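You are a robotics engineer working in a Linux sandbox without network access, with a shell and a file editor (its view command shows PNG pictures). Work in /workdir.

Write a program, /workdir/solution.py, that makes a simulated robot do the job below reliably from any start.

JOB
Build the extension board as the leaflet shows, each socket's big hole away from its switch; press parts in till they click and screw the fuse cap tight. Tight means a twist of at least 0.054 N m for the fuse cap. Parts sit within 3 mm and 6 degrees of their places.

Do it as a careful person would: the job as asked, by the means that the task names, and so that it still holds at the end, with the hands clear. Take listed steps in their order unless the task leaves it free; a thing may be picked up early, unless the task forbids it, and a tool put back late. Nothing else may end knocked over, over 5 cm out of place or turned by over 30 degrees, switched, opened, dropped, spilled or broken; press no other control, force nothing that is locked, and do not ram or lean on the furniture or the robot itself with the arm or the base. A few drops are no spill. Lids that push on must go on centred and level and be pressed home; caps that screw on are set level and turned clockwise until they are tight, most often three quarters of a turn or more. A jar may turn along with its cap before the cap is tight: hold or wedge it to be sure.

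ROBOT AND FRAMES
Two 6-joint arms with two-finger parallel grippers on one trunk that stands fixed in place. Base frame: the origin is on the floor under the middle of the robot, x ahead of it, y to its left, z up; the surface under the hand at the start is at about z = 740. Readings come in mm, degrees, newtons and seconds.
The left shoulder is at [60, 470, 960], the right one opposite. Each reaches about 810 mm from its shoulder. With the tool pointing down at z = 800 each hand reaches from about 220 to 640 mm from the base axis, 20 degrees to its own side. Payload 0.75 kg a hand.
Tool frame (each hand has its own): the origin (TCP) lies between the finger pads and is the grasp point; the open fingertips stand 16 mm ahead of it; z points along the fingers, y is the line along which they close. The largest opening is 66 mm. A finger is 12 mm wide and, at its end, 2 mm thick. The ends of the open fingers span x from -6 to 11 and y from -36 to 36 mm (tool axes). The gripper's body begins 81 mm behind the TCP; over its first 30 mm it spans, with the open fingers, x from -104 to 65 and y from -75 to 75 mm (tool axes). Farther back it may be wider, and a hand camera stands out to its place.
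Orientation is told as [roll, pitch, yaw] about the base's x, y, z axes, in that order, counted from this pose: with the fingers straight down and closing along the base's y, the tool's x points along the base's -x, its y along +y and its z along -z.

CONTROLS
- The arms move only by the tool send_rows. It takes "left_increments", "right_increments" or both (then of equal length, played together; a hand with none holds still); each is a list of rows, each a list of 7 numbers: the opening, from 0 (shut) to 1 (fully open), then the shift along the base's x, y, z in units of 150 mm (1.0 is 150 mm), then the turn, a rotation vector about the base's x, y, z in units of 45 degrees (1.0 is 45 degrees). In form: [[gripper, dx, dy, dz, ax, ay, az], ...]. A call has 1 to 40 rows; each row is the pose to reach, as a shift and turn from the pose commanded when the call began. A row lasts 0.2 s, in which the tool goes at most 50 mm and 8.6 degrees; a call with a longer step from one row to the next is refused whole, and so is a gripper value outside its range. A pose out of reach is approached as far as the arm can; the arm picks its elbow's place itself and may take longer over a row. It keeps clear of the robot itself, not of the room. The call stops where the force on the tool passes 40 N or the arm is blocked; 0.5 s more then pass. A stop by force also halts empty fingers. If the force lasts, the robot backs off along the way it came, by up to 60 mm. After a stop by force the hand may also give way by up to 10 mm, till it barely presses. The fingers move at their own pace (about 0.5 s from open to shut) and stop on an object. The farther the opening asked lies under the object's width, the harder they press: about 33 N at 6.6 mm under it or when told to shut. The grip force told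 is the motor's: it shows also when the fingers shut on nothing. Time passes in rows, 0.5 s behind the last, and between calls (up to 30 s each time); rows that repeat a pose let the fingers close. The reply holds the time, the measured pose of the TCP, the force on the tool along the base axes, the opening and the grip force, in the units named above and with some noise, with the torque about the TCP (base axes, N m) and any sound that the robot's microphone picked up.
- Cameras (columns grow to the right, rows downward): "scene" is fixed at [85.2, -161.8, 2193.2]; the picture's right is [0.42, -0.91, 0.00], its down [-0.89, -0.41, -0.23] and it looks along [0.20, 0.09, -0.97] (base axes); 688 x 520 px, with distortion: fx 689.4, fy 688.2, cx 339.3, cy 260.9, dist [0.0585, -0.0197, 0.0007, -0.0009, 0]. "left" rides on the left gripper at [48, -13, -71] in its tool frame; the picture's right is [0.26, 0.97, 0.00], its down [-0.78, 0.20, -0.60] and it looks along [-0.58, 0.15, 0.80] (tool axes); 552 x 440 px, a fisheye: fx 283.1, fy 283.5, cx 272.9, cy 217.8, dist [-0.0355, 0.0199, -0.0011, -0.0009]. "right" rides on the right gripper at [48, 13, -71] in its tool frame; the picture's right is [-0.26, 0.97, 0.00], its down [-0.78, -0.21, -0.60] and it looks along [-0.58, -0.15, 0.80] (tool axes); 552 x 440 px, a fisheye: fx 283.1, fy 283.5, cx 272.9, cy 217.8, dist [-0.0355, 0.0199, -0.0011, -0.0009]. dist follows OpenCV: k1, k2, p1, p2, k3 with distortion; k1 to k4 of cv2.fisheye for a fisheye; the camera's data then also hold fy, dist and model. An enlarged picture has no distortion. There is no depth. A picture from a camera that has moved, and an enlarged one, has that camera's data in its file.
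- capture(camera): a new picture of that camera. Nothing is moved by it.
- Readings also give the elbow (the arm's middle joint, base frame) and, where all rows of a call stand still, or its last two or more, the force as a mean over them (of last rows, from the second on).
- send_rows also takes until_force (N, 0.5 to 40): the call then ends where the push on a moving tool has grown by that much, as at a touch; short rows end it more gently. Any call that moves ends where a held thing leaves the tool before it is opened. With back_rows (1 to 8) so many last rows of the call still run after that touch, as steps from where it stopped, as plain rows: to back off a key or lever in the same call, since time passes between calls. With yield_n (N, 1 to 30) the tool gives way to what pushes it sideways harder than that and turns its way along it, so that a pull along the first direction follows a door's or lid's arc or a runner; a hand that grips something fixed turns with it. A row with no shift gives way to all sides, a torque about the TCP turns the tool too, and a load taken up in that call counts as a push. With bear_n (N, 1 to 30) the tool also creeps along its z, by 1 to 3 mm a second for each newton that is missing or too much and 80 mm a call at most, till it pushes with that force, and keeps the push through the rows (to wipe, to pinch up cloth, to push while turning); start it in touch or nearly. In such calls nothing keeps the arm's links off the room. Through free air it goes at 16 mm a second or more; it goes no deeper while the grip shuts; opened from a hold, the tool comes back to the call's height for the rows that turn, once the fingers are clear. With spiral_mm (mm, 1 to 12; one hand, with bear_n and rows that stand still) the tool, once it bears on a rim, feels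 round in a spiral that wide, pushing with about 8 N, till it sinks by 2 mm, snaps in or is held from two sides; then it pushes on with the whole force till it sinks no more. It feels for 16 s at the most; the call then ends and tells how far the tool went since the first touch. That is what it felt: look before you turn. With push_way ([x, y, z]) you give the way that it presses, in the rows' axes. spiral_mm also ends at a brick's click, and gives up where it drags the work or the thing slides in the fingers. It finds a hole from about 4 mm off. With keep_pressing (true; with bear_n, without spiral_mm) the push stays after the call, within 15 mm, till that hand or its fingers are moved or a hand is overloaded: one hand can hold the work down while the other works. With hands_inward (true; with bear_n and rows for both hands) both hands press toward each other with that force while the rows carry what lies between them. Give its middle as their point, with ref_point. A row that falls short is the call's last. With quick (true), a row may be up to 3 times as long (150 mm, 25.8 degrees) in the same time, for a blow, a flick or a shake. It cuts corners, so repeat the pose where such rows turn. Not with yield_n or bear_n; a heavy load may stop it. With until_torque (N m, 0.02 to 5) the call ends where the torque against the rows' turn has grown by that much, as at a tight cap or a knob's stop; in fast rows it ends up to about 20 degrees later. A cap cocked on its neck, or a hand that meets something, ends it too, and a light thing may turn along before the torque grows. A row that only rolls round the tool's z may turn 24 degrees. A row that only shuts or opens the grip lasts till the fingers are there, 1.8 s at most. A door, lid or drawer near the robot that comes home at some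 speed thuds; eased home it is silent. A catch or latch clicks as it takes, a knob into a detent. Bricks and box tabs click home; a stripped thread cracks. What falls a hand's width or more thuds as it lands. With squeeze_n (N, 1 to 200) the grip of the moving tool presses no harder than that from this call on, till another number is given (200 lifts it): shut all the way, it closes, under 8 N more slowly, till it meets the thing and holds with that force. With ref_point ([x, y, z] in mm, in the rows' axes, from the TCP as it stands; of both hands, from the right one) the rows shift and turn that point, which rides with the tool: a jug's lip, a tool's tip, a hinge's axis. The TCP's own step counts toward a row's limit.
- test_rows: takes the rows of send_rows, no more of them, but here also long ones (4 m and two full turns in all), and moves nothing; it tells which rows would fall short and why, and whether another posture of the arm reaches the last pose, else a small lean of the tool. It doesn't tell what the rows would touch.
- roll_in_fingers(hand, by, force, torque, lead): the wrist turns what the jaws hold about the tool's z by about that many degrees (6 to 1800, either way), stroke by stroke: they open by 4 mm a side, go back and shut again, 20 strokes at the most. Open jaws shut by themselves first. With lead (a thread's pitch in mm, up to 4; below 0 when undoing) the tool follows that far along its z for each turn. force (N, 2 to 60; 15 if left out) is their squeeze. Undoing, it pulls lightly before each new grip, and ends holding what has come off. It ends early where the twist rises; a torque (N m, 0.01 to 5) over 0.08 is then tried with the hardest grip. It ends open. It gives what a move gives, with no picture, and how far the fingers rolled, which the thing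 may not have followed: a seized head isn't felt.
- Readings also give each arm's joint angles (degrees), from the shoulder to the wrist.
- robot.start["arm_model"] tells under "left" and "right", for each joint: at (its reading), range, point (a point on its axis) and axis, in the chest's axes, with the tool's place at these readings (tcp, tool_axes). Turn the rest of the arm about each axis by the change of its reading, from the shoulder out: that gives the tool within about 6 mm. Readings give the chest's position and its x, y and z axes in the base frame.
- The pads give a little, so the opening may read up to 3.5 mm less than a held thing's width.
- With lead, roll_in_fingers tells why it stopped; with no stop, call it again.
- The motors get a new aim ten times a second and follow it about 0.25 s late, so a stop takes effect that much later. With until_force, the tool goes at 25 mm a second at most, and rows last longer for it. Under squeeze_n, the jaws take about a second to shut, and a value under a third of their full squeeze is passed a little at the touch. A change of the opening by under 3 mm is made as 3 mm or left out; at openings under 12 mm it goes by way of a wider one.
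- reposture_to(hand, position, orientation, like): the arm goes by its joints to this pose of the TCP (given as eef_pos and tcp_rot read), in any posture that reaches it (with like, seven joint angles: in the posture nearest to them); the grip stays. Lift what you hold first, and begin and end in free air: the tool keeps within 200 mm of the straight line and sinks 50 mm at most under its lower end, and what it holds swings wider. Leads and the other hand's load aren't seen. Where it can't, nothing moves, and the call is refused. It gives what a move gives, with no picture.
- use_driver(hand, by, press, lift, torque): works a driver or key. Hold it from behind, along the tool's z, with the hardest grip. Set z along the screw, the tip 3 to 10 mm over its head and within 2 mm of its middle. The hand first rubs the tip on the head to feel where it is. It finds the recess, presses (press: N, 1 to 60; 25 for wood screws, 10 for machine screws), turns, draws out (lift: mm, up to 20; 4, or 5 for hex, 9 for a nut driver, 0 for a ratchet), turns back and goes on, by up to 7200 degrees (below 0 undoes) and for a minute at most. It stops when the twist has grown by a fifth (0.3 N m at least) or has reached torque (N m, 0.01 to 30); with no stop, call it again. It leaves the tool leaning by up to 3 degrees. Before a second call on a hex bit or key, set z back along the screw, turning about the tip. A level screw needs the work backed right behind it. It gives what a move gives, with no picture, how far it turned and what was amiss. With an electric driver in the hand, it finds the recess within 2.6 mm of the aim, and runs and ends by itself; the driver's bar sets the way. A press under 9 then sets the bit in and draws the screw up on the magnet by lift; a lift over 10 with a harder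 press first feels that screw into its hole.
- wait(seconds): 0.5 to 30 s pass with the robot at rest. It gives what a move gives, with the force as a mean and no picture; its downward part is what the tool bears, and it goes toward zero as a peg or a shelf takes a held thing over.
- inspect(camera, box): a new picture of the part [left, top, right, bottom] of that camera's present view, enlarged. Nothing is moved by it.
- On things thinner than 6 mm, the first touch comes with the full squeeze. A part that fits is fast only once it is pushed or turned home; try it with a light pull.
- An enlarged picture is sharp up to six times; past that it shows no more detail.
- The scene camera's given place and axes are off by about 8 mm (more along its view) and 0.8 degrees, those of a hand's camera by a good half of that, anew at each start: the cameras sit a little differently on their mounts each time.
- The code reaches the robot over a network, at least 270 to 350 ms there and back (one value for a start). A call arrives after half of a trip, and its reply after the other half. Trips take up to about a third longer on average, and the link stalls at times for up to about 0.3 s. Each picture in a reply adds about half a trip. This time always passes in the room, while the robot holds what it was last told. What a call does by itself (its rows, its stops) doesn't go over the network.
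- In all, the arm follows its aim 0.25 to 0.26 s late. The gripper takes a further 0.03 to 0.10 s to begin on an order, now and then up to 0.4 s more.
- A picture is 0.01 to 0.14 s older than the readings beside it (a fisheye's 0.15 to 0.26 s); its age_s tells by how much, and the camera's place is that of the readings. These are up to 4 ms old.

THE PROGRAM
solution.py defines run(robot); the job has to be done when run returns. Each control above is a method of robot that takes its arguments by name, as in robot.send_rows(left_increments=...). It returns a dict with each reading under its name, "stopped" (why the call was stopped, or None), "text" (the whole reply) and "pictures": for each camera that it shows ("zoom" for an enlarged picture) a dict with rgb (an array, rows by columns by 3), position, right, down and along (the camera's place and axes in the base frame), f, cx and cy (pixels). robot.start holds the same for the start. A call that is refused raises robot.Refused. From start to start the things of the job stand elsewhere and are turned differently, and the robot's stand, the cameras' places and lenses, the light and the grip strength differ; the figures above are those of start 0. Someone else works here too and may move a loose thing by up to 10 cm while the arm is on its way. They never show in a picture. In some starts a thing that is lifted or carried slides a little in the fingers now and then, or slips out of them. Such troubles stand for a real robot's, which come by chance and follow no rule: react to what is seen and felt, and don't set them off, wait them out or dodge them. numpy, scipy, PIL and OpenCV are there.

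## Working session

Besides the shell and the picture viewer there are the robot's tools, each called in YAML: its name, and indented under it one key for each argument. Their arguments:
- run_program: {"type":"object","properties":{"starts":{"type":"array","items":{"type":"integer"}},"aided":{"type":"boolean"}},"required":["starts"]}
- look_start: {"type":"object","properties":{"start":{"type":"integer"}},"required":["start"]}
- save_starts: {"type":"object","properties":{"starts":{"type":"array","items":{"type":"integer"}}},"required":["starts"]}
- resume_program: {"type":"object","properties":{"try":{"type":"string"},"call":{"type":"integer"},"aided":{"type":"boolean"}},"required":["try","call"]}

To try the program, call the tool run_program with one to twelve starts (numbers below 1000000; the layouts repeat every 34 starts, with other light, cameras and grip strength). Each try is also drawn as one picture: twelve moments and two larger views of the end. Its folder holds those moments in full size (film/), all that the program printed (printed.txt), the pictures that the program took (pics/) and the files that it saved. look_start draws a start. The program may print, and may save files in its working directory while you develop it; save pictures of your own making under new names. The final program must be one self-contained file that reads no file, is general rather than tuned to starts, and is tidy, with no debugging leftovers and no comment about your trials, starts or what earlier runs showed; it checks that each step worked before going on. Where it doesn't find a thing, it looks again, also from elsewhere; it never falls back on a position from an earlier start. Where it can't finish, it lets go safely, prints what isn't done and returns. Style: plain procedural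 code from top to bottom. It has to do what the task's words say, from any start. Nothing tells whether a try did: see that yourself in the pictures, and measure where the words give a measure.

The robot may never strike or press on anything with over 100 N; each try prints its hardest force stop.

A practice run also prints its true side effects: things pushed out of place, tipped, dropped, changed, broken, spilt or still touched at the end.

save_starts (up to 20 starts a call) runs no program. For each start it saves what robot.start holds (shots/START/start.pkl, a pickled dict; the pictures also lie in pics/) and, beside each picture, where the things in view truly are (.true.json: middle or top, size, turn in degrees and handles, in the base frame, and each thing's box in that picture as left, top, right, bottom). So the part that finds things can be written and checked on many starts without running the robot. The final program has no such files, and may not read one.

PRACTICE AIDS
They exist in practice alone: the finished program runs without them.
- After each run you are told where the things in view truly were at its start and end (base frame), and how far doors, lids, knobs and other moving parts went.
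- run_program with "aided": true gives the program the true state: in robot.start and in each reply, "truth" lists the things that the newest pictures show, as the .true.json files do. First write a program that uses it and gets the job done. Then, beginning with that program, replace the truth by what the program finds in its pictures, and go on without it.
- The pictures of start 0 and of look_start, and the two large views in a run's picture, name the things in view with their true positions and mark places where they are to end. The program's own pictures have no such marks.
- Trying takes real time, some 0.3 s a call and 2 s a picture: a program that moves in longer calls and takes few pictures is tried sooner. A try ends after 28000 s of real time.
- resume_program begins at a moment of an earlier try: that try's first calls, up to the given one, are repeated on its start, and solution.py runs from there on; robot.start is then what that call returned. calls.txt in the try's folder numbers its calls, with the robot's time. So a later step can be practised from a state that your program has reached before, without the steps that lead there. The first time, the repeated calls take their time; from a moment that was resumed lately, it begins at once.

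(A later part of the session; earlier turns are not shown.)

```bash
cd /workdir && cat src/75_handling.py src/80_inserting.py
```

```text
# ---------------------------------------------------------------- looking closely, picking up, putting down

def neighbours(world, thing, reach=200):
    return [(MODELS[other["kind"]], other["pose"]) for other in world["things"]
            if other is not thing and other["kind"] != "fuse" and other["state"] in STANDING
            and norm(centre_of(other) - centre_of(thing)) < reach]


def about(T, point, shift, turn, axes=np.eye(3)):
    """Covariance of the pose T from doubts that are told at a point and in axes of their own."""
    L = lever(T[:3, 3] - point) @ np.kron(np.eye(2), axes)
    return L @ spread(shift, turn) @ L.T


def look_at(world, arm, thing):
    """The pose of a loose thing as this hand sees it, or None. The fuse's block stands for the fuse."""
    if thing.get("block"):
        seen = look_at(world, arm, thing["block"])
        thing["block"].update({"state": "gone"} if seen is None else {"pose": seen})
        return None if seen is None else seen @ FUSE_IN_BLOCK
    kind, T = thing["kind"], thing["pose"]
    picture = hand_picture(world, arm, surroundings(kind, T, 20))
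    others = [fingers(arm), *neighbours(world, thing)]
    swing = min(7, 360 / np.ptp(bounds(kind), axis=0).max())
    tilt = swing if thing.get("propped") else 0.6

    def best_fit(guesses, doubt):
        fits = [locate(picture, MODELS[kind], guess,
                       about(guess, apply(guess, middle(kind)), (doubt, doubt, 1.5), (tilt, tilt, swing)), others)
                for guess in guesses]
        return max(filter(None, fits), key=lambda fit: fit["score"], default=None)

    fit = best_fit(lookalikes(kind, T), 6)
    if fit and kind in PLATES and norm(twist_to(T, fit["pose"])[:3]) > 8:
        fit = best_fit([fit["pose"] @ at(x, 0, 0) for x in (0, -52, 52, -104, 104)], 2)
    trace("look", kind, fit and round(fit["score"], 2), fit and twist_to(T, fit["pose"]), picture=picture, fits=[fit])
    enough = 0.66 if kind in RAIL_PLACES else 0.5 if kind in ("frame", "lamp", "cap") else 0.58
    return fit["pose"] if fit and fit["score"] > enough - 0.15 * thing.get("proven", 0) else None


def look_in_hand(arm, picture, others=()):
    """Finds how the part lies between the fingers: as before, as it was taken, or else after a slide."""
    kind, tool, others = arm["held"]["kind"], tool_pose(arm), [fingers(arm), *others]
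    edges = model_edges(picture, MODELS[kind], held_pose(arm), others)
    fits = [(edges and judge(picture, edges, held_pose(arm)), 0.07)]
    for T, shift, swing, bonus in ((tool @ inv(arm["grasp"]), 1.1, 1, 0), (held_pose(arm), 4, 6, -0.06)):
        covariance = about(T, apply(tool, (2, 0, 11)), (shift, 0.8, shift), (0.7, swing, 0.7), tool[:3, :3])
        fits.append((locate(picture, MODELS[kind], T, covariance, others, good=0.9), bonus))
    enough = max([50] + [0.7 * len(fit["matched"]) for fit, _ in fits if fit])
    merits = [fit["score"] * min(1, len(fit["matched"]) / enough) + bonus if fit else 0 for fit, bonus in fits]
    fit = fits[np.argmax(merits)][0]
    trace("in hand", kind, np.array(merits), fit and twist_to(inv(arm["grasp"]), inv(tool) @ fit["pose"]), picture=picture, fits=[fit])
    if max(merits) > 0.6:
        arm["in hand"] = inv(tool) @ fit["pose"]
    return max(merits) > 0.5


def pick_up(world, move, seen):
    arm, thing = move["arm"], move["thing"]
    kind, lying = thing["kind"], seen @ inv(thing["pose"]) @ move["from"]
    T = lying @ move["grasp"]
    arrive(world, arm, raised(T, 18), np.array([(0, 0, 12)]), 1.0)
    glide(world, arm, T, 4)
    trace("at grasp", twist_to(T, tool_pose(arm)), arm["force"])
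    if tool_pose(arm)[2, 3] - T[2, 3] > 4:
        raise Setback(f"the fingers don't get down round the {kind}")
    set_grip(world, arm, 0, squeeze_n=200)
    trace("shut", arm["opening"], move["width"], twist_to(T, tool_pose(arm)), arm["force"])
    if not -4 < arm["opening"] - move["width"] < (4 if move["final"] else 7):
        set_grip(world, arm, max(arm["opening"], move["width"]) + 8)
        thing["state"] = "dropped" if thing.get("block") else "loose"
        raise Setback(f"the fingers haven't shut on the {kind}")
    grasp = move["grasp"] @ nudged(np.eye(4), twist_to(np.eye(4), inv(T) @ tool_pose(arm)) * (1, 0, 1, 0, 1, 0))
    arm.update({"held": thing, "grasp": grasp, "in hand": inv(grasp), "held width": arm["opening"],
                "taken from": lying})
    thing.update(state="held", block=None, propped=False, proven=False)
    glide(world, arm, raised(T, HOVER))
    look_in_hand(arm, hand_picture(world, arm, surroundings(kind, held_pose(arm), 8), 1000))


def let_go(world, arm, spare):
    thing = arm["held"]
    thing["pose"], thing["state"], arm["held"] = held_pose(arm), "loose", None
    set_grip(world, arm, arm["opening"] + 2 * spare + 2)


def put_down(world, arm, target):
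    thing = arm["held"]
    travel(world, arm, joints_for(arm, raised(target @ inv(arm["in hand"]), HOVER)))
    look_in_hand(arm, hand_picture(world, arm, surroundings(thing["kind"], held_pose(arm), 10)))
    T = target @ inv(arm["in hand"])
    glide(world, arm, raised(T, 8))
    glide(world, arm, raised(T, -2), 3)
    trace("put down", twist_to(T, tool_pose(arm)), arm["force"])
    let_go(world, arm, 5)
    thing["pose"] = target
    rise(world, arm)


def put_aside(world, arm):
    """Puts the held part down wherever the hand can do that best, or else where it was taken from."""
    thing, maps = arm["held"], relief(world)
    poses = [T for spot in stopovers(world, maps, thing["kind"], 300) for T in equivalents(thing["kind"], spot)]
    poses = np.array([arm["taken from"], *poses])
    costs = tool_costs(arm, maps, poses @ inv(arm["in hand"]), np.full(len(poses), arm["opening"] + 12))
    put_down(world, arm, poses[(costs + 3 * (poses[:, 2, 2] < 0.9)).argmin()])


def reach_for(world, move):
    """Picks a part up as planned; False if it lies so differently that the move has to be planned anew."""
    arm, thing = move["arm"], move["thing"]
    trace("plan", thing["kind"], arm["hand"], move["final"], round(move["cost"], 1), move["width"], round(move["opening"]), move["from"][:3, 3], move["to"][:3, 3], "tilts", [round(angle_between(-(move[end] @ move["grasp"])[:3, 2], UP)) for end in ("from", "to")])
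    park(world, but=arm)
    arm["grip"] = move["opening"]
    travel(world, arm, joints_for(arm, raised(move["from"] @ move["grasp"], HOVER)))
    seen = look_at(world, arm, thing)
    if seen is None:
        thing["state"] = "loose" if thing.get("block") else "gone"
        raise Setback(f"the {thing['kind']} isn't where it was")
    change = twist_to(thing["pose"], seen)
    if norm(change[3:]) > 25 or norm(change[:3]) > 12:
        thing["pose"] = seen
        return False
    pick_up(world, move, seen)
    return True


def fetch(world, kind, goal):
    """Gets a part of this kind into a hand that can bring it to the goal; gives its last move."""
    things = things_of(world, kind)
    if not things:
        raise Setback(f"no {kind} is to be found")
    things = [thing for thing in things if thing.get("propped")] or things
    for _ in range(8):
        world["moves"] += 1
        moves = list(filter(None, (plan_move(world, thing, goal) for thing in things)))
        moves = moves or list(filter(None, (plan_haul(world, thing) for thing in things)))
        move = min(moves, key=lambda move: move["cost"], default=None)
        things = [move["thing"]] if move else things
        for thing in things:
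            thing["doubted"] = True
        if move is None:
            raise Setback(f"no hand can get at the {kind}")
        if reach_for(world, move):
            if move["final"]:
                return move
            put_down(world, move["arm"], move["to"])
    raise Setback(f"the {kind} doesn't come into a good grip")


def bring_nearer(world):
    """Moves the parts that the board would shut off as it grows."""
    for thing in [thing for thing in world["things"] if thing["kind"] in GRIPS and not thing.get("block")]:
        for _ in range(2):
            later = relief(finished(world, thing["kind"]), [thing])
            if thing["kind"] in LONG or options(world, later, thing["kind"], [thing["pose"]], 5)[0].min() < 5.5:
                break
            world["moves"] += 1
            move = plan_haul(world, thing)
            if move and reach_for(world, move):
                put_down(world, move["arm"], move["to"])


# ---------------------------------------------------------------- putting parts in
# A part is tilted so that one corner of its foot dips into the hole, with room to spare. The corner is
# then moved against the hole's walls, and the part is righted as it goes down along them. The frame and
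# the cover are guided over too short a way for that, so they are lined up closely and lowered level.

STEPS = [(name, at(20, y, 6)) for name, (y, _) in RAIL_PLACES.items()]
STEPS += [("surge guard", at(-108, 0, 6)), ("frame", at(0, 0, 29)), ("charger", at(-106, 24, 24))]
STEPS += [("socket", at(x, 24, 24)) for x in COLUMNS] + [("switch", at(x, -30, 24)) for x in COLUMNS]
STEPS += [("holder", at(-113, -30, 24)), ("lamp", at(-86, -30, 24)), ("cover", at(0, 0, 40))]
STEPS += [("fuse", at(-113, -30, 40)), ("cap", at(-113, -30, 52))]
# Each kind's foot: its size and its tilts along x and y; the room that its corner is given; and how far
# under the rim it lies when dipped, when fully worked in and when seated. The cap goes over its neck, so
# its foot is that neck and its room lies outward.
FEET = {kind: dict(zip(("size", "tilts", "spare", "dip", "depth", "guide"), map(np.array, values)))
        for kinds, *values in (
            (RAIL_PLACES, (200, 12), (2.3, 23), (4.5, 2.8), 4.3, 8, 7),
            (["surge guard"], (24, 40), (17, 10), 2.8, 3.8, 6, 5.5),
            (["frame"], (260, 104), (0, 0), 0, 0, 4.5, 5),
            (["charger"], (18, 40), (24, 11), 2.8, 4.7, 13, 16),
            (["socket"], (36, 40), (12, 11), 2.8, 4.7, 13, 16),
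            (["switch"], (18, 25), (24, 18), 2.8, 4.5, 13, 16),
            (["holder"], (14, 14), (24, 24), 2.0, 3.6, 13, 16),
            (["lamp"], (10, 10), (24, 24), 1.8, 3.0, 13, 16),
            (["cover"], (240, 93), (0, 0), 0, 0, 3.5, 12),
            (["fuse"], (6, 6), (24, 24), 1.2, 2.2, 13, 20),
            (["cap"], (13, 13), (10, 10), -1.2, 1.6, 4, 8))
        for kind in kinds}


def look_at_board(world, arm, picture, place, doubt, but=None):
    T = world["board"]["pose"]
    others = [fingers(arm)] + ([(MODELS[arm["held"]["kind"]], held_pose(arm))] if arm["held"] else [])
    others += [(MODELS[but["kind"]], but["pose"])] if but else []
    covariance = about(T, apply(T, place[:3, 3]), (doubt, doubt, 1.0), (0.3, 0.3, doubt / 3))
    fit = locate(picture, board_model(world, but), T, covariance, others)
    trace("board", fit and round(fit["score"], 2), fit and twist_to(T @ place, fit["pose"] @ place), picture=picture, fits=[fit])
    if not fit or fit["score"] < 0.3:
        raise Setback("the board isn't where it was")
    move_board(world, fit["pose"])


def line_up(world, arm, place, doubt):
    """Finds both the held part and the board in a picture."""
    kind = arm["held"]["kind"]
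    low, high = bounds(kind)
    rim = frame_points(low[0] - 45, high[0] + 45, low[1] - 45, high[1] + 45, FEET[kind]["guide"], 30)
    picture = hand_picture(world, arm, np.vstack([surroundings(kind, held_pose(arm), 6),
                                                  apply(world["board"]["pose"] @ place, rim)]))
    look_in_hand(arm, picture, [(board_model(world), world["board"]["pose"])])
    look_at_board(world, arm, picture, place, doubt)


def hover_over(world, arm, place):
    """Lines the held part up from above its place. A long part hides too much, so it is held aside for that."""
    kind, board = arm["held"]["kind"], world["board"]["pose"]
    above = raised(board @ place @ inv(arm["in hand"]), HOVER + release_height(kind))
    if kind in LONG:
        shifts = np.array(list(itertools.product(range(-120, 121, 40), range(-120, 121, 40), (10, 40, 70))))
        tools, rim = shifted(above, shifts), frame_points(-134, 134, -56, 56, 34, 10)
        fine = (leeway(joints_for(arm, tools)) > 3) & (clearances(relief(world)[2:], tools, hand_points(arm))[0] > 20)
        merits = np.sqrt(share_in_sight(arm, tools, apply(board, rim[np.abs(rim[:, 0]) > 90])))
        merits += 2 * fine - np.linalg.norm(shifts, axis=1) / 800
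        trace("aside", shifts[merits.argmax()], merits.max())
        travel(world, arm, joints_for(arm, tools[merits.argmax()] if fine.any() else above))
        line_up(world, arm, place, 4)
    travel(world, arm, joints_for(arm, above))
    if kind not in LONG:
        line_up(world, arm, place, 4)


def corners_of(kind):
    """The ways in which the foot of a part can lead: toward its corners, or all round."""
    if kind in ROUND:
        return list(rz(np.arange(0, 360, 45))[:, :2, 0])
    return list(np.array([(1, 1), (-1, 1), (-1, -1), (1, -1)]))


def dipped(kind, corner, sideways, depth, tilt):
    """The pose, from its seat, of a tilted part whose corner lies so far beyond its place and under the rim."""
    foot = FEET[kind]
    angles, point = foot["tilts"] * corner * tilt, np.r_[corner * foot["size"] / 2, 0]
    return pose(rot((-angles[1], angles[0], 0)), point + np.r_[corner * sideways, foot["guide"] - depth]) @ pose(p=-point)


def tilted_poses(kind):
    """For each corner, the poses from its seat in which a part leans most on its way in."""
    return np.array([[dipped(kind, corner, 0, 4, tilt) for tilt in ((1, 1), (kind not in LONG, 1))]
                     for corner in corners_of(kind)])


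def best_corner(world, arm, place, tried):
    """The corner with which the hand has most room, and that rather pushes the board back than away."""
    kind, seat = arm["held"]["kind"], world["board"]["pose"] @ place
    maps, corners = relief(world), corners_of(kind)
    tools = seat @ tilted_poses(kind) @ inv(arm["in hand"])
    room, tools = leeway(joints_for(arm, tools)).min(1), tools[:, 0]
    q, final = joints_for(arm, tools), joints_for(arm, seat @ inv(arm["in hand"]))
    tips = clearances(maps[:1], tools, opened(TIP_POINTS, arm["opening"]))[0]
    points = np.vstack([opened(ROOT_POINTS, arm["opening"]), BODY_POINTS])
    body = clearances(maps[1:2], tools, points)[0]
    drift = seat[:2, :2].T @ (world["board"]["pose"] - world["home"])[:2, 3]
    eye = apply(tools, arm["camera"][None, :3, 3])[:, 0] - tools[:, :3, 3]
    costs = (np.abs(q - final).max(1) / 15 + np.maximum(8 - room, 0) * 3 + np.maximum(1 - tips, 0)
             + np.maximum(6 - body, 0) * 3 + 50 * near_stand(arm, q, points) + np.array(corners) @ (drift * FEET[kind]["spare"]) / 25
             + np.maximum(0.65 - eye[:, 2] / np.linalg.norm(eye, axis=1), 0) * 12
             + [2 * sum(np.array_equal(corner, other) for other in tried) for corner in corners])
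    trace("corners", costs, room.round(), tips.round(), body.round())
    if room[costs.argmin()] < 0:
        raise Setback(f"the arm can't tilt the {kind} into its place")
    return corners[costs.argmin()]


def height_left(world, arm, place):
    """How far the highest corner of the held part's foot stands above its seat."""
    foot = level(rectangle(*FEET[arm["held"]["kind"]]["size"]), 0)
    return apply(inv(world["board"]["pose"] @ place) @ held_pose(arm), foot)[:, 2].max()


def lower_in(world, arm, place):
    """Takes the held plate level down into its place, from where it has come to rest just above it."""
    foot = FEET[arm["held"]["kind"]]

    def tool(depth):
        return raised(world["board"]["pose"] @ place, foot["guide"] - depth) @ inv(arm["in hand"])

    glide(world, arm, tool(-9), 15)
    line_up(world, arm, place, 2)
    arrive(world, arm, tool(-3.5), apply(arm["in hand"], [(-100, 0, 0), (100, 0, 0)]), TUNE.get("tolerance", 0.7))
    trace("above", off(world, arm, place))
    sink(world, arm, tool(foot["depth"]), arm["in hand"][:3, 3])
    trace("lowered", off(world, arm, place))


def work_in(world, arm, place, corner):
    """Takes the held part from above its hole down into it, with this corner leading."""
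    kind = arm["held"]["kind"]
    size, _, spare, dip, depth, guide = FEET[kind].values()
    long, fuse = kind in LONG, 13 * (kind == "cap")
    entry = -0.45 if kind in ROUND else -1

    def tool(sideways, depth, tilt):
        return world["board"]["pose"] @ place @ dipped(kind, corner, sideways * spare, depth, tilt) @ inv(arm["in hand"])

    glide(world, arm, tool(entry, -8 - fuse, 1), 15)
    if not long:
        line_up(world, arm, place, 2)
    point = apply(arm["in hand"], np.r_[corner * size / 2, 0])
    arrive(world, arm, tool(entry, -3 - fuse, 1), np.array([point, arm["in hand"][:3, 3]]), 1.0)
    trace("above", corner, cstate(world, arm, place, corner))
    sink(world, arm, tool(entry, dip, 1), point)
    trace("dipped", cstate(world, arm, place, corner), arm["force"])
    # Stages: sideways in x and y (in spares), depth, tilt along x and y, push along x and y, and the rows that it takes.
    # The board gives way to the push, so the part keeps on moving to stay in touch with the walls.
    righted = min(depth, 2 * dip + 1)
    stages = [(entry, entry, dip, 1, 1, 0, 0, 0)]
    if long:
        stages += [(0.6, -1, dip + 0.5, 1, 1, 1, 0, 4), (0.9, -1, dip + 0.5, 0, 1, 1, 0, 4)]
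    stages += [(1.0 if long else 0.7, 0.7, dip + 1, not long, 1, 1, 1, 4),
               (1.1 if long else 0.9, 1.0, (dip + 1 + righted) / 2, (not long) / 2, 0.5, 1, 1, 4),
               (1.2, 1.2, righted, 0, 0, 1, 1, 4), (0, 0, depth, 0, 0, 0, 0, 3)]
    for a, b in zip(stages, stages[1:]):
        rows = np.linspace(a, b, b[-1] + 1)[1:]
        tools = np.array([tool(row[:2], row[2], row[3:5]) for row in rows])
        path = joints_for(arm, tools)
        pushes = (rows[:, 5:7] * corner * np.copysign(0.4, spare)) @ (world["board"]["pose"] @ place)[:3, :2].T
        follow(world, arm, path, [strain(arm, q, apply(true_pose(arm, q), point), push) for q, push in zip(path, pushes)])
        trace("stage", cstate(world, arm, place, corner), arm["force"])
        if apply(tool_pose(arm), point)[2] - apply(tools[-1], point)[2] > 4.5:
            break
    relax(world, arm)


def has_entered(world, arm, place):
    """True if the held part is seen over its seat, with all of its foot under the rim."""
    line_up(world, arm, place, 3)
    foot = FEET[arm["held"]["kind"]]
    trace("in?", round(height_left(world, arm, place), 1), off(world, arm, place))
    return (foot["guide"] - height_left(world, arm, place) > min(0.4 * min(foot["depth"], foot["guide"]), 3)
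            and norm((held_pose(arm) - world["board"]["pose"] @ place)[:2, 3]) < 3.5)


def press(world, arm, point, forces):
    """Pushes down at a point, harder each time, till something clicks."""
    push, before, clicks = strain(arm, arm["target"], point, -UP), 0, arm["clicks"]
    for force in forces:
        ramp = np.r_[np.linspace(before, force, 5)[1:], force]
        reply, before = follow(world, arm, [arm["target"]] * 5, np.outer(ramp, push), pressing=True), force
        trace("press", force, twist_to(true_pose(arm, arm["target"]), tool_pose(arm)), arm["force"])
        if arm["clicks"] > clicks or reply["stopped"]:
            break
    follow(world, arm, [arm["target"]] * 2, pressing=True)


def press_with_fingertips(world, thing, offset):
    """Presses on a part, this far along it from its middle, with the shut fingers of the better placed hand."""
    kind, arms = thing["kind"], list(world["arms"].values())
    spot = apply(thing["place"], (offset, -7 if kind in PLATES else 0, bounds(kind)[1][2]))
    maps, point = relief(world), apply(world["board"]["pose"], spot)
    tools = pose(ATTITUDES, point - ATTITUDES @ FINGERTIP)
    costs = np.array([tool_costs(arm, maps, raised(tools, 6), np.zeros(len(tools)), True) for arm in arms])
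    if not np.isfinite(costs.min()):
        raise Setback(f"no hand can press on the {kind}")
    arm, T = arms[costs.min(1).argmin()], tools[costs.min(0).argmin()]
    park(world, but=arm)
    arm["grip"], clicks = 0, arm["clicks"]
    travel(world, arm, joints_for(arm, raised(T, 40)))
    picture = hand_picture(world, arm, box_corners(point - 70, point + (70, 70, 0)))
    look_at_board(world, arm, picture, pose(p=spot), 4, thing)
    T = shifted(T, apply(world["board"]["pose"], spot) - point)
    arrive(world, arm, raised(T, 4 + thing["height"]), FINGERTIP[None], 1.2)
    glide(world, arm, T, 3)
    press(world, arm, apply(T, FINGERTIP), (8,) if kind == "fuse" else (12, 20, 27, 34, 41, 48))
    thing["clicked"] = arm["clicks"] > clicks
    arm["grip"] = 0
    rise(world, arm)
    return arm


def look_at_seat(world, arm, thing):
    """Notes how high a part that was let go stands above its seat. Outside its hole it is loose again."""
    kind, place, guide = thing["kind"], thing["place"], FEET[thing["kind"]]["guide"]
    if kind in LONG:
        sights = [world["board"]["pose"][:3, :3] @ rx(slant) @ -UP for slant in (40, -40)]
        arm = bring_camera(world, surroundings(kind, thing["pose"], 0), 230, sights) or arm
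    picture = hand_picture(world, arm, surroundings(kind, thing["pose"], 35))
    look_at_board(world, arm, picture, place, 4, thing)
    others = [fingers(arm), (board_model(world, thing), world["board"]["pose"])]
    swing = min(12, 600 / np.ptp(bounds(kind), axis=0).max())
    inside, outside = (locate(picture, MODELS[kind], raised(thing["pose"], height), covariance, others, good=0.9)
                       for height, covariance in ((1, spread((0.3, 0.3, guide / 3), (1, 1, swing / 12))),
                                                  (guide, spread((5, 5, 2), swing))))
    scores = [fit["score"] if fit else 0 for fit in (inside, outside)]
    trace("seat", kind, np.array(scores), [twist_to(np.eye(4), inv(thing["pose"]) @ fit["pose"]) for fit in (inside, outside) if fit], picture=picture, fits=[inside])
    if max(scores) < 0.45:
        thing.update(state="gone", pose=raised(thing["pose"], guide), propped=True)
        raise Setback(f"the {kind} isn't at its place")
    T = outside["pose"] if scores[1] > scores[0] + 0.1 else inside["pose"]
    thing["height"] = apply(inv(thing["pose"]) @ T, level(rectangle(*FEET[kind]["size"]), 0))[:, 2].max()
    if thing["height"] > (4 if kind in RAIL_PLACES else guide - 1):
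        thing.update(state="loose", pose=T, propped=True)
        raise Setback(f"the {kind} lies outside its place")


def is_home(world, arm, thing):
    """The rails and the fuse only rest in their seats; all other parts click."""
    if thing["clicked"]:
        return True
    look_at_seat(world, arm, thing)
    return thing["kind"] in (*RAIL_PLACES, "fuse") and thing["height"] < 2


def release_height(kind):
    """How far above its seat a part is let go, where the fingers can't follow it all the way."""
    return float(FEET[kind]["guide"] - FEET[kind]["depth"] + 1.5) if kind in ("cover", "fuse", "cap") else 0.0


def insert(world, arm, place):
    """Brings the held part into its place, presses it as far as the grip allows, and lets it go."""
    thing, tried, clicks = arm["held"], [], arm["clicks"]
    kind = thing["kind"]
    park(world, but=arm)
    for attempt in range(5):
        hover_over(world, arm, place)
        slide = twist_to(inv(arm["grasp"]), arm["in hand"])
        if kind not in ("fuse", *RAIL_PLACES) and (norm(slide[3:]) > 10 or slide[2] > 3 or norm(slide[:3]) > 6):
            raise Setback(f"the {kind} has slid in the fingers")
        if not attempt: checkpoint(world, "above%d" % world["step"])
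        if kind in PLATES:
            lower_in(world, arm, place)
        else:
            tried.append(best_corner(world, arm, place, tried))
            work_in(world, arm, place, tried[-1])
        if has_entered(world, arm, place):
            break
        rise(world, arm, 8 + FEET[kind]["guide"] + 13 * (kind == "cap"))
    else:
        raise Setback(f"the {kind} doesn't go in")
    trace("TRIES", kind, attempt + 1)
    if kind == "cap":
        turn_cap(world, arm, clear_turn(world, arm, arm["target"])[1])
    elif not release_height(kind) and arm["clicks"] == clicks:
        glide(world, arm, raised(true_pose(arm, arm["target"]), -max(height_left(world, arm, place) - 1, 0)), 3)
        if arm["clicks"] == clicks:
            press(world, arm, apply(world["board"]["pose"] @ place, middle(kind)),
                  (12,) if kind in RAIL_PLACES else (12, 20, 27))
    let_go(world, arm, 9 if kind == "cap" else 2.5)
    thing.update(state="seated", place=place, pose=world["board"]["pose"] @ place, height=0.0,
                 clicked=arm["clicks"] > clicks)
    rise(world, arm)
    return thing
```

```bash
cd /workdir && cat src/15_parts.py src/20_vision.py src/40_looking.py
```

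```text
# ---------------------------------------------------------------- the parts
# The board's frame has its origin under the middle of the shell, x along its length away from the
# surge guard and y toward the sockets. Each part's frame has its origin under its middle.

COLUMNS = (-56, -4, 48, 100)
RAIL_PLACES = {"live rail": (-27, "red"), "neutral rail": (0, "dark"), "earth rail": (27, "green")}
SHELL_WALL = prism(rectangle(268, 112, radius=4.8), 0, 34, "ivory", [rectangle(260.3, 104.3)])


def shell_faces():
    faces = SHELL_WALL + prism(rectangle(260.8, 104.8), 0.5, 6, "floor")
    for y, colour in RAIL_PLACES.values():
        faces += patch(rectangle(168, 12, 20, y), 6, colour)
        for end in (1, -1):
            faces += prism(rectangle(3, 18.5, 20 + end * 102, y), 6, 13, "clip")
            for side in (1, -1):
                faces += prism(rectangle(14, 2.8, 20 + end * 93.7, y + side * 8), 6, 13, "clip")
    faces += prism(rectangle(30.7, 46.5, -108), 6, 11.6, "clip", [rectangle(25, 41, -108)])
    return faces + patch(rectangle(22, 36, -108), 6, "orange")


def rail_faces(colour):
    faces = prism(rectangle(200, 12), 0, 3.5, colour) + prism(rectangle(196, 7.7), 3.5, 15.3, colour)
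    faces += patch(rectangle(188, 2.2), 15.3, "brass")
    for k in range(4):
        faces += prism(rectangle(9, 5.4, (k - 1.5) * 52), 15.3, 16, "brass")
    return faces


def plate_holes(socket, switch, charger, holder, lamp):
    holes = [rectangle(*charger, -106, 24), circle(holder, -113, -30), circle(lamp, -86, -30)]
    for x in COLUMNS:
        holes += [rectangle(*socket, x, 24), rectangle(*switch, x, -30)]
    return holes


def module_faces(body, head, colour):
    """The edges are slightly rounded, so the boxes are drawn a trifle smaller than they are."""
    return (prism(rectangle(*np.subtract(body, 0.4)), 0.1, 16, "dark")
            + prism(rectangle(*np.subtract(head, 0.2), radius=1.1), 16, 27.9, colour))


def charger_faces():
    faces = module_faces((18, 40), (22, 45), "grey")
    for y in (9.5, -9.5):
        faces += patch(rectangle(7, 13.6, 0, y), 27.9, "white") + patch(rectangle(5.4, 12, 0, y), 28, "black")
    return faces


FUSE_IN_BLOCK = at(55, 0, 4)


def block_faces():
    return prism(rectangle(159.8, 35.8, radius=1.5), 0, 16, "wood",
                 [circle(11.4, -55), circle(15.2, 0), circle(8.3, 55)])


# Sections of a finger in the tool's frame: z, its span in x, and its span outward from the pad.
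FINGER = np.array([(16, -2.2, 7.8, 0, 1.7), (-14, -13.4, 13.5, 3.1, 15.6), (-35, -30, 26, 4, 25),
                   (-80, -33, 28, 4, 30)])


def finger_faces(opening):
    """The two fingers in the tool's frame, a little larger than they are."""
    faces = []
    for side in (1, -1):
        rings = []
        for z, x0, x1, y0, y1 in FINGER + (1, -1.2, 1.2, -0.8, 1):
            low, high = sorted((side * (opening / 2 + y0), side * (opening / 2 + y1)))
            rings.append(np.array([(x1, high, z), (x0, high, z), (x0, low, z), (x1, low, z)]))
        faces += [([rings[0]], "black", True)]
        for end, root in zip(rings, rings[1:]):
            faces += walls(root, end, "black")
    return faces


FACES = {
    "shell": shell_faces(),
    **{name: rail_faces(colour) for name, (_, colour) in RAIL_PLACES.items()},
    "surge guard": prism(rectangle(23.8, 39.8, radius=1.2), 0.1, 15.9, "orange"),
    "frame": prism(rectangle(268, 112, radius=4.5), 5, 11, "dark",
                   plate_holes((37, 41), (19, 26), (19, 41), 15, 11)),
    "charger": charger_faces(),
    "socket": module_faces((36, 40), (44, 45), "white") + patch(circle(8.3, 0, 11.7), 27.9, "black")
    + patch(circle(5.9, 9.5, -10.5), 27.9, "black") + patch(circle(5.9, -9.5, -10.5), 27.9, "black"),
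    "switch": module_faces((18, 25), (22, 30), "white") + prism(rectangle(15.8, 23.8), 27.9, 28.9, "rocker"),
    "holder": lathe([(11.6, 0, "dark"), (14, 1.2, "dark"), (14, 16, "dark"), (19.6, 16, "dark"), (19.6, 28, "dark"),
                     (12.1, 28, "dark"), (12.1, 36, "brass")]) + patch(circle(7), 36, "black"),
    "lamp": lathe([(8.2, 0, "dark"), (10, 1, "dark"), (10, 16, "dark"), (14, 16, "green"), (14, 28.4, "green"),
                   (11.1, 30, "green")]),
    "cover": prism(rectangle(268, 112, radius=4.8), 0, 10, "blue",
                   plate_holes((45.4, 46.4), (23.4, 31.4), (23.4, 46.4), 21, 15)),
    "fuse": lathe([(4.8, 0, "steel"), (6, 0.6, "steel"), (6, 7, "steel"), (5.8, 7.1, "white"), (5.8, 24.9, "white"),
                   (6, 25, "steel"), (6, 31.4, "steel"), (4.8, 32, "steel")]),
    "cap": lathe([(22.3, 0, "dark"), (22.3, 22.3, "dark"), (20.4, 23.3, "dark")]),
    "block": block_faces(),
}
MODELS = {name: solid(faces) for name, faces in FACES.items()}


# ---------------------------------------------------------------- drawing and fitting models

def project(picture, points):
    """Pixels and depths of points in the base frame."""
    X = apply(inv(picture["pose"]), points)
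    depth = np.maximum(X[..., 2], 1e-3)
    return picture["f"] * X[..., :2] / depth[..., None] + picture["centre"], X[..., 2]


def clip_near(ring):
    """The part of a polygon (camera frame) that lies in front of the camera."""
    ahead = ring[:, 2] > NEAR
    if ahead.all() or not ahead.any():
        return ring[ahead]
    kept = []
    for a, b in zip(ring, np.roll(ring, -1, 0)):
        if a[2] > NEAR:
            kept.append(a)
        if (a[2] > NEAR) != (b[2] > NEAR):
            kept.append(a + (b - a) * (NEAR - a[2]) / (b[2] - a[2]))
    return np.array(kept)


def draw(picture, things, window):
    """Draws (model, pose) pairs: the inverse depth and the face number of each pixel.

    Also gives the colour, the thing and the surface of each face; face 0 is the background.
    """
    x0, y0, x1, y1 = window
    f, centre = picture["f"], picture["centre"] - (x0, y0)
    size = np.array([x1 - x0, y1 - y0])
    nearness = np.zeros(size[::-1], np.float32)
    faces = np.zeros(size[::-1], np.int32)
    ray_x, ray_y = ((np.arange(size[k], dtype=np.float32) - np.float32(centre[k])) / np.float32(f)
                    for k in (0, 1))
    colours, owners, surfaces = [COLOURS["shaded table"][None]], [[-1]], [[-1]]
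    first = 1
    for number, (model, T) in enumerate(things):
        M = inv(picture["pose"]) @ T
        X = apply(M, model["points"])
        normals = model["normals"] @ M[:3, :3].T
        starts = model["starts"]
        offsets = np.sum(normals * X[starts], 1)
        pixels = f * X[:, :2] / np.maximum(X[:, 2:], NEAR) + centre
        low, high = np.minimum.reduceat(pixels, starts), np.maximum.reduceat(pixels, starts)
        cut = np.minimum.reduceat(X[:, 2], starts) <= NEAR
        shown = (offsets < -0.02) & (np.maximum.reduceat(X[:, 2], starts) > NEAR)
        shown &= cut | ((high > 0).all(1) & (low < size).all(1))
        for k in np.flatnonzero(shown):
            if cut[k]:
                rings = [clip_near(X[ring]) for ring in model["rings"][k]]
                rings = [f * ring[:, :2] / ring[:, 2:] + centre for ring in rings if len(ring)]
                low[k], high[k] = rings[0].min(0), rings[0].max(0)
            else:
                rings = [pixels[ring] for ring in model["rings"][k]]
            left, top = max(int(low[k, 0]), 0), max(int(low[k, 1]), 0)
            right, bottom = min(int(high[k, 0]) + 2, size[0]), min(int(high[k, 1]) + 2, size[1])
            if right <= left or bottom <= top:
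                continue
            mask = np.zeros((bottom - top, right - left), np.uint8)
            cv2.fillPoly(mask, [np.rint((ring - (left, top)) * 16).astype(np.int32) for ring in rings],
                         1, shift=4)
            a, b, c = (normals[k] / offsets[k]).astype(np.float32)
            plane = (a * ray_x[left:right] + c) + (b * ray_y[top:bottom, None])
            np.minimum(plane, np.float32(1 / max(X[model["rings"][k][0], 2].min(), NEAR)), out=plane)
            front = mask.view(bool) & (plane > nearness[top:bottom, left:right])
            np.copyto(nearness[top:bottom, left:right], plane, where=front)
            np.copyto(faces[top:bottom, left:right], first + k, where=front)
        light = 0.47 + 0.53 * np.maximum(model["normals"] @ T[2, :3], -0.3)
        colours.append(model["colours"] * light[:, None])
        owners.append(np.full(len(starts), number))
        surfaces.append(model["surfaces"] + first)
        first += len(starts)
    return nearness, faces, np.vstack(colours), np.concatenate(owners), np.concatenate(surfaces)


def model_edges(picture, model, T, others=(), margin=0, count=500):
    """Points on the edges of a model that the picture should show, given what hides them.

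    Gives the points (model frame), the edges' normals in the picture and the colours on the
    side that each normal points away from and toward.
    """
    height, width = picture["rgb"].shape[:2]
    pixels, depth = project(picture, apply(T, model["points"]))
    low, high = np.array([-margin, -margin]), np.array([width + margin, height + margin])
    if depth.min() > NEAR:
        low, high = np.maximum(low, pixels.min(0) - 8), np.minimum(high, pixels.max(0) + 8)
    if (high - low < 12).any() or depth.max() < NEAR:
        return None
    window = (*low.astype(int), *high.astype(int))
    nearness, faces, colours, owners, surfaces = draw(picture, [(model, T), *others], window)
    surface = surfaces[faces]
    border = np.zeros(surface.shape, bool)
    border[:, :-1] = surface[:, 1:] != surface[:, :-1]
    across = np.zeros(surface.shape, bool)
    across[:-1] = surface[1:] != surface[:-1]
    border |= across
    border[:5], border[-5:], border[:, :5], border[:, -5:] = False, False, False, False
    v, u = np.nonzero(border)
    v2, u2 = v + across[v, u], u + ~across[v, u]
    second = nearness[v2, u2] > nearness[v, u]
    v, v2, u, u2 = (np.where(second, b, a) for a, b in ((v, v2), (v2, v), (u, u2), (u2, u)))
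    own = np.flatnonzero(owners[faces[v, u]] == 0)
    rng = np.random.default_rng(0)
    own = rng.permutation(own)[:4 * count]
    if len(own) < 10:
        return None
    v, u, v2, u2 = v[own], u[own], v2[own], u2[own]
    dy, dx = (grid.ravel() for grid in np.mgrid[-4:5, -4:5])
    weights = np.exp(-(dx ** 2 + dy ** 2) / 10.0)
    patch = surface[v[:, None] + dy.clip(-3, 3), u[:, None] + dx.clip(-3, 3)]
    inner, outer = patch == surface[v, u][:, None], patch == surface[v2, u2][:, None]
    normals = ((outer * 1.0 - inner) * weights) @ np.c_[dx, dy]
    length = np.linalg.norm(normals, axis=1)
    normals /= length[:, None] + 1e-9
    sides = []
    for way in (-2, 2):
        sides.append(faces[np.rint(v + way * normals[:, 1]).astype(int),
                           np.rint(u + way * normals[:, 0]).astype(int)])
    inside, outside = colours[sides[0]], colours[sides[1]]
    contrast = np.linalg.norm(outside - inside, axis=1) / np.linalg.norm(outside + inside + 30, axis=1)
    shiny = np.isin(sides, np.flatnonzero(model["shiny"]) + 1).any(0)
    keep = np.flatnonzero((length > 12) & ((contrast > 0.07) | shiny))
    if len(keep) < 10:
        return None
    direction = (heading(normals[keep]) // 20 % 9).astype(int)
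    keep = keep[np.argsort(rng.random(len(keep)) * np.bincount(direction)[direction] ** 0.6)[:count]]
    rays = np.c_[(np.c_[u, v] + window[:2] - picture["centre"]) / picture["f"], np.ones(len(u))]
    points = apply(inv(T) @ picture["pose"], rays[keep] / nearness[v, u][keep, None])
    return {"points": points, "normals": normals[keep], "inside": inside[keep], "outside": outside[keep],
            "faint": contrast[keep] < 0.2, "shiny": shiny[keep]}


def sample(image, pixels):
    pixels = pixels.astype(np.float32)
    return cv2.remap(image, pixels[..., 0], pixels[..., 1], cv2.INTER_LINEAR,
                     borderMode=cv2.BORDER_REPLICATE)


def edge_strength(before, after, edges):
    """How much a step in colour is like the expected one, from 0 to 1.

    Light can reverse a faint step, and shiny metal can show any colour.
    """
    expected = (edges["outside"] - edges["inside"]) @ OPPONENT
    expected /= np.linalg.norm(expected, axis=1, keepdims=True) + 1e-9
    step = (after - before) @ OPPONENT
    along = np.einsum("nkc,nc->nk", step, expected.astype(np.float32))
    along = np.maximum(along, along * np.float32(-0.6 * edges["faint"][:, None]))
    size = np.linalg.norm(step, axis=2) + 1e-3
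    along[edges["shiny"]] = size[edges["shiny"]]
    relative = along * (along / size) ** 2 / ((before + after).mean(2) + 40)
    return relative / (relative + 0.06), along


def find_edges(picture, edges, pixels, reach):
    """The best matching edge along each normal: its offset in pixels and its strength."""
    steps = np.arange(-reach - 2, reach + 3)
    profile = sample(picture["smooth"], pixels[:, None] + edges["normals"][:, None] * steps[:, None])
    strength, slope = edge_strength(profile[:, :-2], profile[:, 2:], edges)
    peak = (slope[:, 1:-1] >= slope[:, :-2]) & (slope[:, 1:-1] > slope[:, 2:])
    merit = strength[:, 1:-1] * peak * np.exp(-0.7 * (steps[2:-2] / reach) ** 2)
    best = merit.argmax(1)
    rows = np.arange(len(best))
    a, b, c = (slope[rows, best + k] for k in range(3))
    offset = best - reach + 0.5 * (a - c) / np.minimum(a - 2 * b + c, -1e-6)
    height, width = picture["rgb"].shape[:2]
    seen = ((pixels > 3) & (pixels < (width - 4, height - 4))).all(1) & (profile.sum(2).min(1) > 1)
    found = seen & (merit[rows, best] > 0.1)
    return np.where(found, offset, 99.0), np.where(found, strength[rows, best + 1], 0.0), seen


def pixel_motion(picture, T, points):
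    """Pixels of model points, and how they move with a twist of the model."""
    arms = points @ T[:3, :3].T
    pixels, depth = project(picture, arms + T[:3, 3])
    axes = picture["pose"][:3, :3].T
    slopes = (pixels - picture["centre"]) / picture["f"]
    by_shift = (axes[:2] - slopes[:, :, None] * axes[2]) * (picture["f"] / depth)[:, None, None]
    return pixels, np.concatenate([by_shift, np.cross(arms[:, None], by_shift) * DEG], 2)


def refine(picture, model, T, prior, covariance, others=(), reaches=(12, 6, 3)):
    """Moves a model onto its edges in the picture; the prior holds what they leave open.

    A seventh unknown lets the model swell by a tenth of a mm, so that a small part's size says
    little about its distance.
    """
    stiffness = np.linalg.inv(block_diag(covariance, 0.1 ** 2))
    for reach in reaches:
        edges = model_edges(picture, model, T, others)
        if edges is None:
            return None
        for cutoff in np.geomspace(reach + 1, reach / 2 + 0.5, 5):
            pixels, motion = pixel_motion(picture, T, edges["points"])
            offset, strength, seen = find_edges(picture, edges, pixels, reach)
            J = np.einsum("nk,nkj->nj", edges["normals"], motion)
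            zoom, outward = np.linalg.norm(J[:, :3], axis=1), pixels - pixels.mean(0)
            J = np.c_[J, np.sum(edges["normals"] * outward, 1) * zoom / np.sqrt(outward.var(0).sum())]
            weight = strength * np.maximum(1 - (offset / cutoff) ** 2, 0) ** 2
            weight *= min(1, 60 / len(weight)) / ((0.2 * reach) ** 2 + (0.1 * zoom) ** 2)
            information = J.T @ (J * weight[:, None]) + stiffness
            pull = J.T @ (weight * offset) + stiffness[:, :6] @ twist_to(T, prior)
            T = nudged(T, np.linalg.solve(information, pull)[:6])
    return {**judge(picture, edges, T), "covariance": np.linalg.inv(information)[:6, :6]}


def judge(picture, edges, T):
    """Scores a pose by the share of the model's edges that the picture shows right there."""
    pixels, depth = project(picture, apply(T, edges["points"]))
    offset, strength, seen = find_edges(picture, edges, pixels, 3)
    matched = (np.abs(offset) < np.hypot(1.4, 0.18 * picture["f"] / depth)) * np.minimum(strength / 0.35, 1)
    return {"pose": T, "score": matched.sum() / max(seen.sum(), 10), "edges": edges, "matched": matched}


def rough_poses(picture, model, prior, covariance, others=(), count=3):
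    """Tries many poses out of the prior's spread and gives the few that match best."""
    edges = model_edges(picture, model, prior, others, margin=40, count=120)
    if edges is None:
        return []
    pixels, motion = pixel_motion(picture, prior, edges["points"])
    J = np.einsum("nk,nkj->nj", edges["normals"], motion)
    root = np.linalg.cholesky(covariance)
    _, sizes, axes = np.linalg.svd(J @ root / np.sqrt(len(J)), full_matrices=False)
    basis = root @ axes.T
    rng = np.random.default_rng(0)
    blur = float(np.clip(np.prod(np.maximum(sizes[:3], 3)) ** (1 / 3) / 2.5, 2.5, 12))
    tries = rng.normal(size=(2000, 6)) * np.where(sizes > blur, 1.25, 0.5)
    height, width = picture["rgb"].shape[:2]
    for _ in range(3):
        moved = pixels[:, None] + np.einsum("nkj,hj->nhk", motion @ basis, tries)
        side = edges["normals"][:, None] * blur
        strength = edge_strength(sample(picture["smooth"], moved - side),
                                 sample(picture["smooth"], moved + side), edges)[0]
        seen = ((moved > 0) & (moved < (width, height))).all(2)
        merit = np.where(seen, strength, 0.2).mean(0) - 0.003 * (tries ** 2).sum(1)
        ranked = tries[np.argsort(-merit)]
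        best = []
        while len(best) < 6 and len(ranked):
            best.append(ranked[0])
            ranked = ranked[np.linalg.norm((ranked - ranked[0]) * sizes, axis=1) > 1.5 * blur]
        jitter = rng.normal(size=(600, 6)) * np.minimum(0.7 * blur / (sizes + 1e-6), 0.7)
        jitter[:len(best)] = 0
        tries = np.resize(best, (600, 6)) + jitter
        blur = max(0.55 * blur, 2.0)
    return [nudged(prior, basis @ z) for z in best[:count]]


def locate(picture, model, prior, covariance, others=(), good=0.8, reaches=(12, 6, 3)):
    """The pose of a model in a picture, near the prior; None if it is not in view."""
    fits = []
    for T in rough_poses(picture, model, prior, covariance, others):
        fit = refine(picture, model, T, prior, covariance, others, reaches)
        if fit:
            fits.append(fit)
            if fit["score"] > good:
                break
    return max(fits, key=lambda fit: fit["score"], default=None)


# ---------------------------------------------------------------- pictures

def make_picture(rgb, f, centre, T):
    return {"rgb": rgb, "f": f, "centre": np.asarray(centre, float), "pose": T,
            "smooth": cv2.GaussianBlur(rgb.astype(np.float32), (0, 0), 1.0)}


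def enlarge(world, camera, lens, points, largest):
    """Enlarged pictures that hold these points (camera frame), each of so many pixels' width at most."""
    points = points[points[:, 2] > NEAR]
    if not len(points):
        return []
    slopes = points[:, :2] / points[:, 2:]
    radius = np.linalg.norm(slopes, axis=1, keepdims=True) + 1e-9
    if camera == "scene":
        slopes = slopes * (1 + lens["dist"][0] * np.minimum(radius, 1) ** 2)
    else:
        slopes = slopes * np.arctan(radius) / radius
    pixels = slopes * lens["f"] + (lens["cx"], lens["cy"])
    size = np.array(lens["rgb"].shape[1::-1])
    low, high = np.maximum(pixels.min(0), 0), np.minimum(pixels.max(0), size)
    if (high - low < 12).any():
        return []
    xs, ys = (np.linspace(a, b - 12, int((b - a) / largest) + 2).astype(int).tolist() for a, b in zip(low, high))
    zooms = [world["robot"].inspect(camera=camera, box=[x0, y0, x1 + 12, y1 + 12])["pictures"]["zoom"]
             for x0, x1 in zip(xs, xs[1:]) for y0, y1 in zip(ys, ys[1:])]
    return [make_picture(zoom["rgb"], zoom["f"], (zoom["cx"] - 0.5, zoom["cy"] - 0.5), given_pose(zoom))
            for zoom in zooms]


def lens_matrix(picture):
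    (cx, cy), f = picture["centre"], picture["f"]
    return np.array([[f, 0, cx], [0, f, cy], [0, 0, 1]]) @ picture["pose"][:3, :3].T


def joined(pictures, view, size):
    """Pictures that were taken from one place, as another view from there of this width and height."""
    total, weight = np.zeros((*size[::-1], 3), np.float32), np.zeros(size[::-1], np.float32)
    for picture in pictures:
        H = lens_matrix(view) @ np.linalg.inv(lens_matrix(picture))
        inner = np.pad(np.ones(np.array(picture["rgb"].shape[:2]) - 4, np.uint8), 2)
        share = cv2.warpPerspective(cv2.distanceTransform(inner, cv2.DIST_L1, 3) ** 2, H, size.tolist())
        total += cv2.warpPerspective(picture["rgb"], H, size.tolist()) * share[..., None]
        weight += share
    view = make_picture((total / (weight[..., None] + 1e-6)).astype(np.uint8), view["f"], view["centre"], view["pose"])
    return {**view, "covered": weight > 0.5}


def panorama(pictures):
    """Joins enlarged parts of one camera's view."""
    slopes = np.vstack([([(0, 0), picture["rgb"].shape[1::-1]] - picture["centre"]) / picture["f"] for picture in pictures])
    slopes = np.clip(slopes, -1.7, 1.7)
    f = min(max(picture["f"] for picture in pictures), 1150 / np.ptp(slopes, axis=0).max())
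    view = {"f": f, "centre": -slopes.min(0) * f, "pose": pictures[-1]["pose"]}
    return joined(pictures, view, (np.ptp(slopes, axis=0) * f).astype(int))


def hand_picture(world, arm, points, largest=330):
    pictures = enlarge(world, arm["hand"], arm["lens"], apply(inv(tool_pose(arm) @ arm["camera"]), points), largest)
    if not pictures:
        raise Setback(f"the {arm['hand']} camera doesn't look at the work")
    picture = panorama(pictures) if len(pictures) > 1 else pictures[0]
    read, given = forward(arm["hand"], arm["joints"]), shifted(picture["pose"], -arm["camera shift"])
    creep = (given - read @ arm["camera"])[:3, 3]
    arm["joints"] = backward(arm["hand"], shifted(read, creep))
    picture["mounted"] = inv(forward(arm["hand"], arm["joints"])) @ given
    picture["pose"] = tool_pose(arm) @ arm["lens error"] @ picture["mounted"]
    return picture


def fingers(arm):
    """The fingers as a thing that hides others."""
    return solid(finger_faces(arm["opening"])), tool_pose(arm)


def surroundings(kind, T, margin):
    low, high = bounds(kind)
    return apply(T, box_corners(low - margin, high + margin))


def box_corners(low, high):
    return np.array([(x, y, z) for x in (low[0], high[0]) for y in (low[1], high[1]) for z in (low[2], high[2])])


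def top_view(pictures, low, high):
    """Joins pictures that were taken from one place into a view straight down, a pixel to a mm of table."""
    eye = pictures[0]["pose"][:3, 3]
    view = {"f": eye[2] - TABLE, "centre": (np.array(high) - eye[:2])[::-1],
            "pose": pose(np.array([[0, -1, 0], [-1, 0, 0], [0, 0, -1.0]]), eye)}
    return joined(pictures, view, np.subtract(high, low).astype(int)[::-1])


WORK_LOW, WORK_HIGH = (150, -580), (810, 800)


def scene_tiles(world):
    lens, tiles = world["robot"].start["pictures"]["scene"], []
    xs, ys = np.linspace(WORK_LOW[0], WORK_HIGH[0], 3), np.linspace(WORK_LOW[1], WORK_HIGH[1], 5)
    for x0, x1 in zip(xs, xs[1:]):
        for y0, y1 in zip(ys, ys[1:]):
            corners = box_corners((x0 - 10, y0 - 10, TABLE), (x1 + 10, y1 + 10, TABLE))
            tiles += enlarge(world, "scene", lens, apply(inv(given_pose(lens)), corners), 1000)
    return tiles
```

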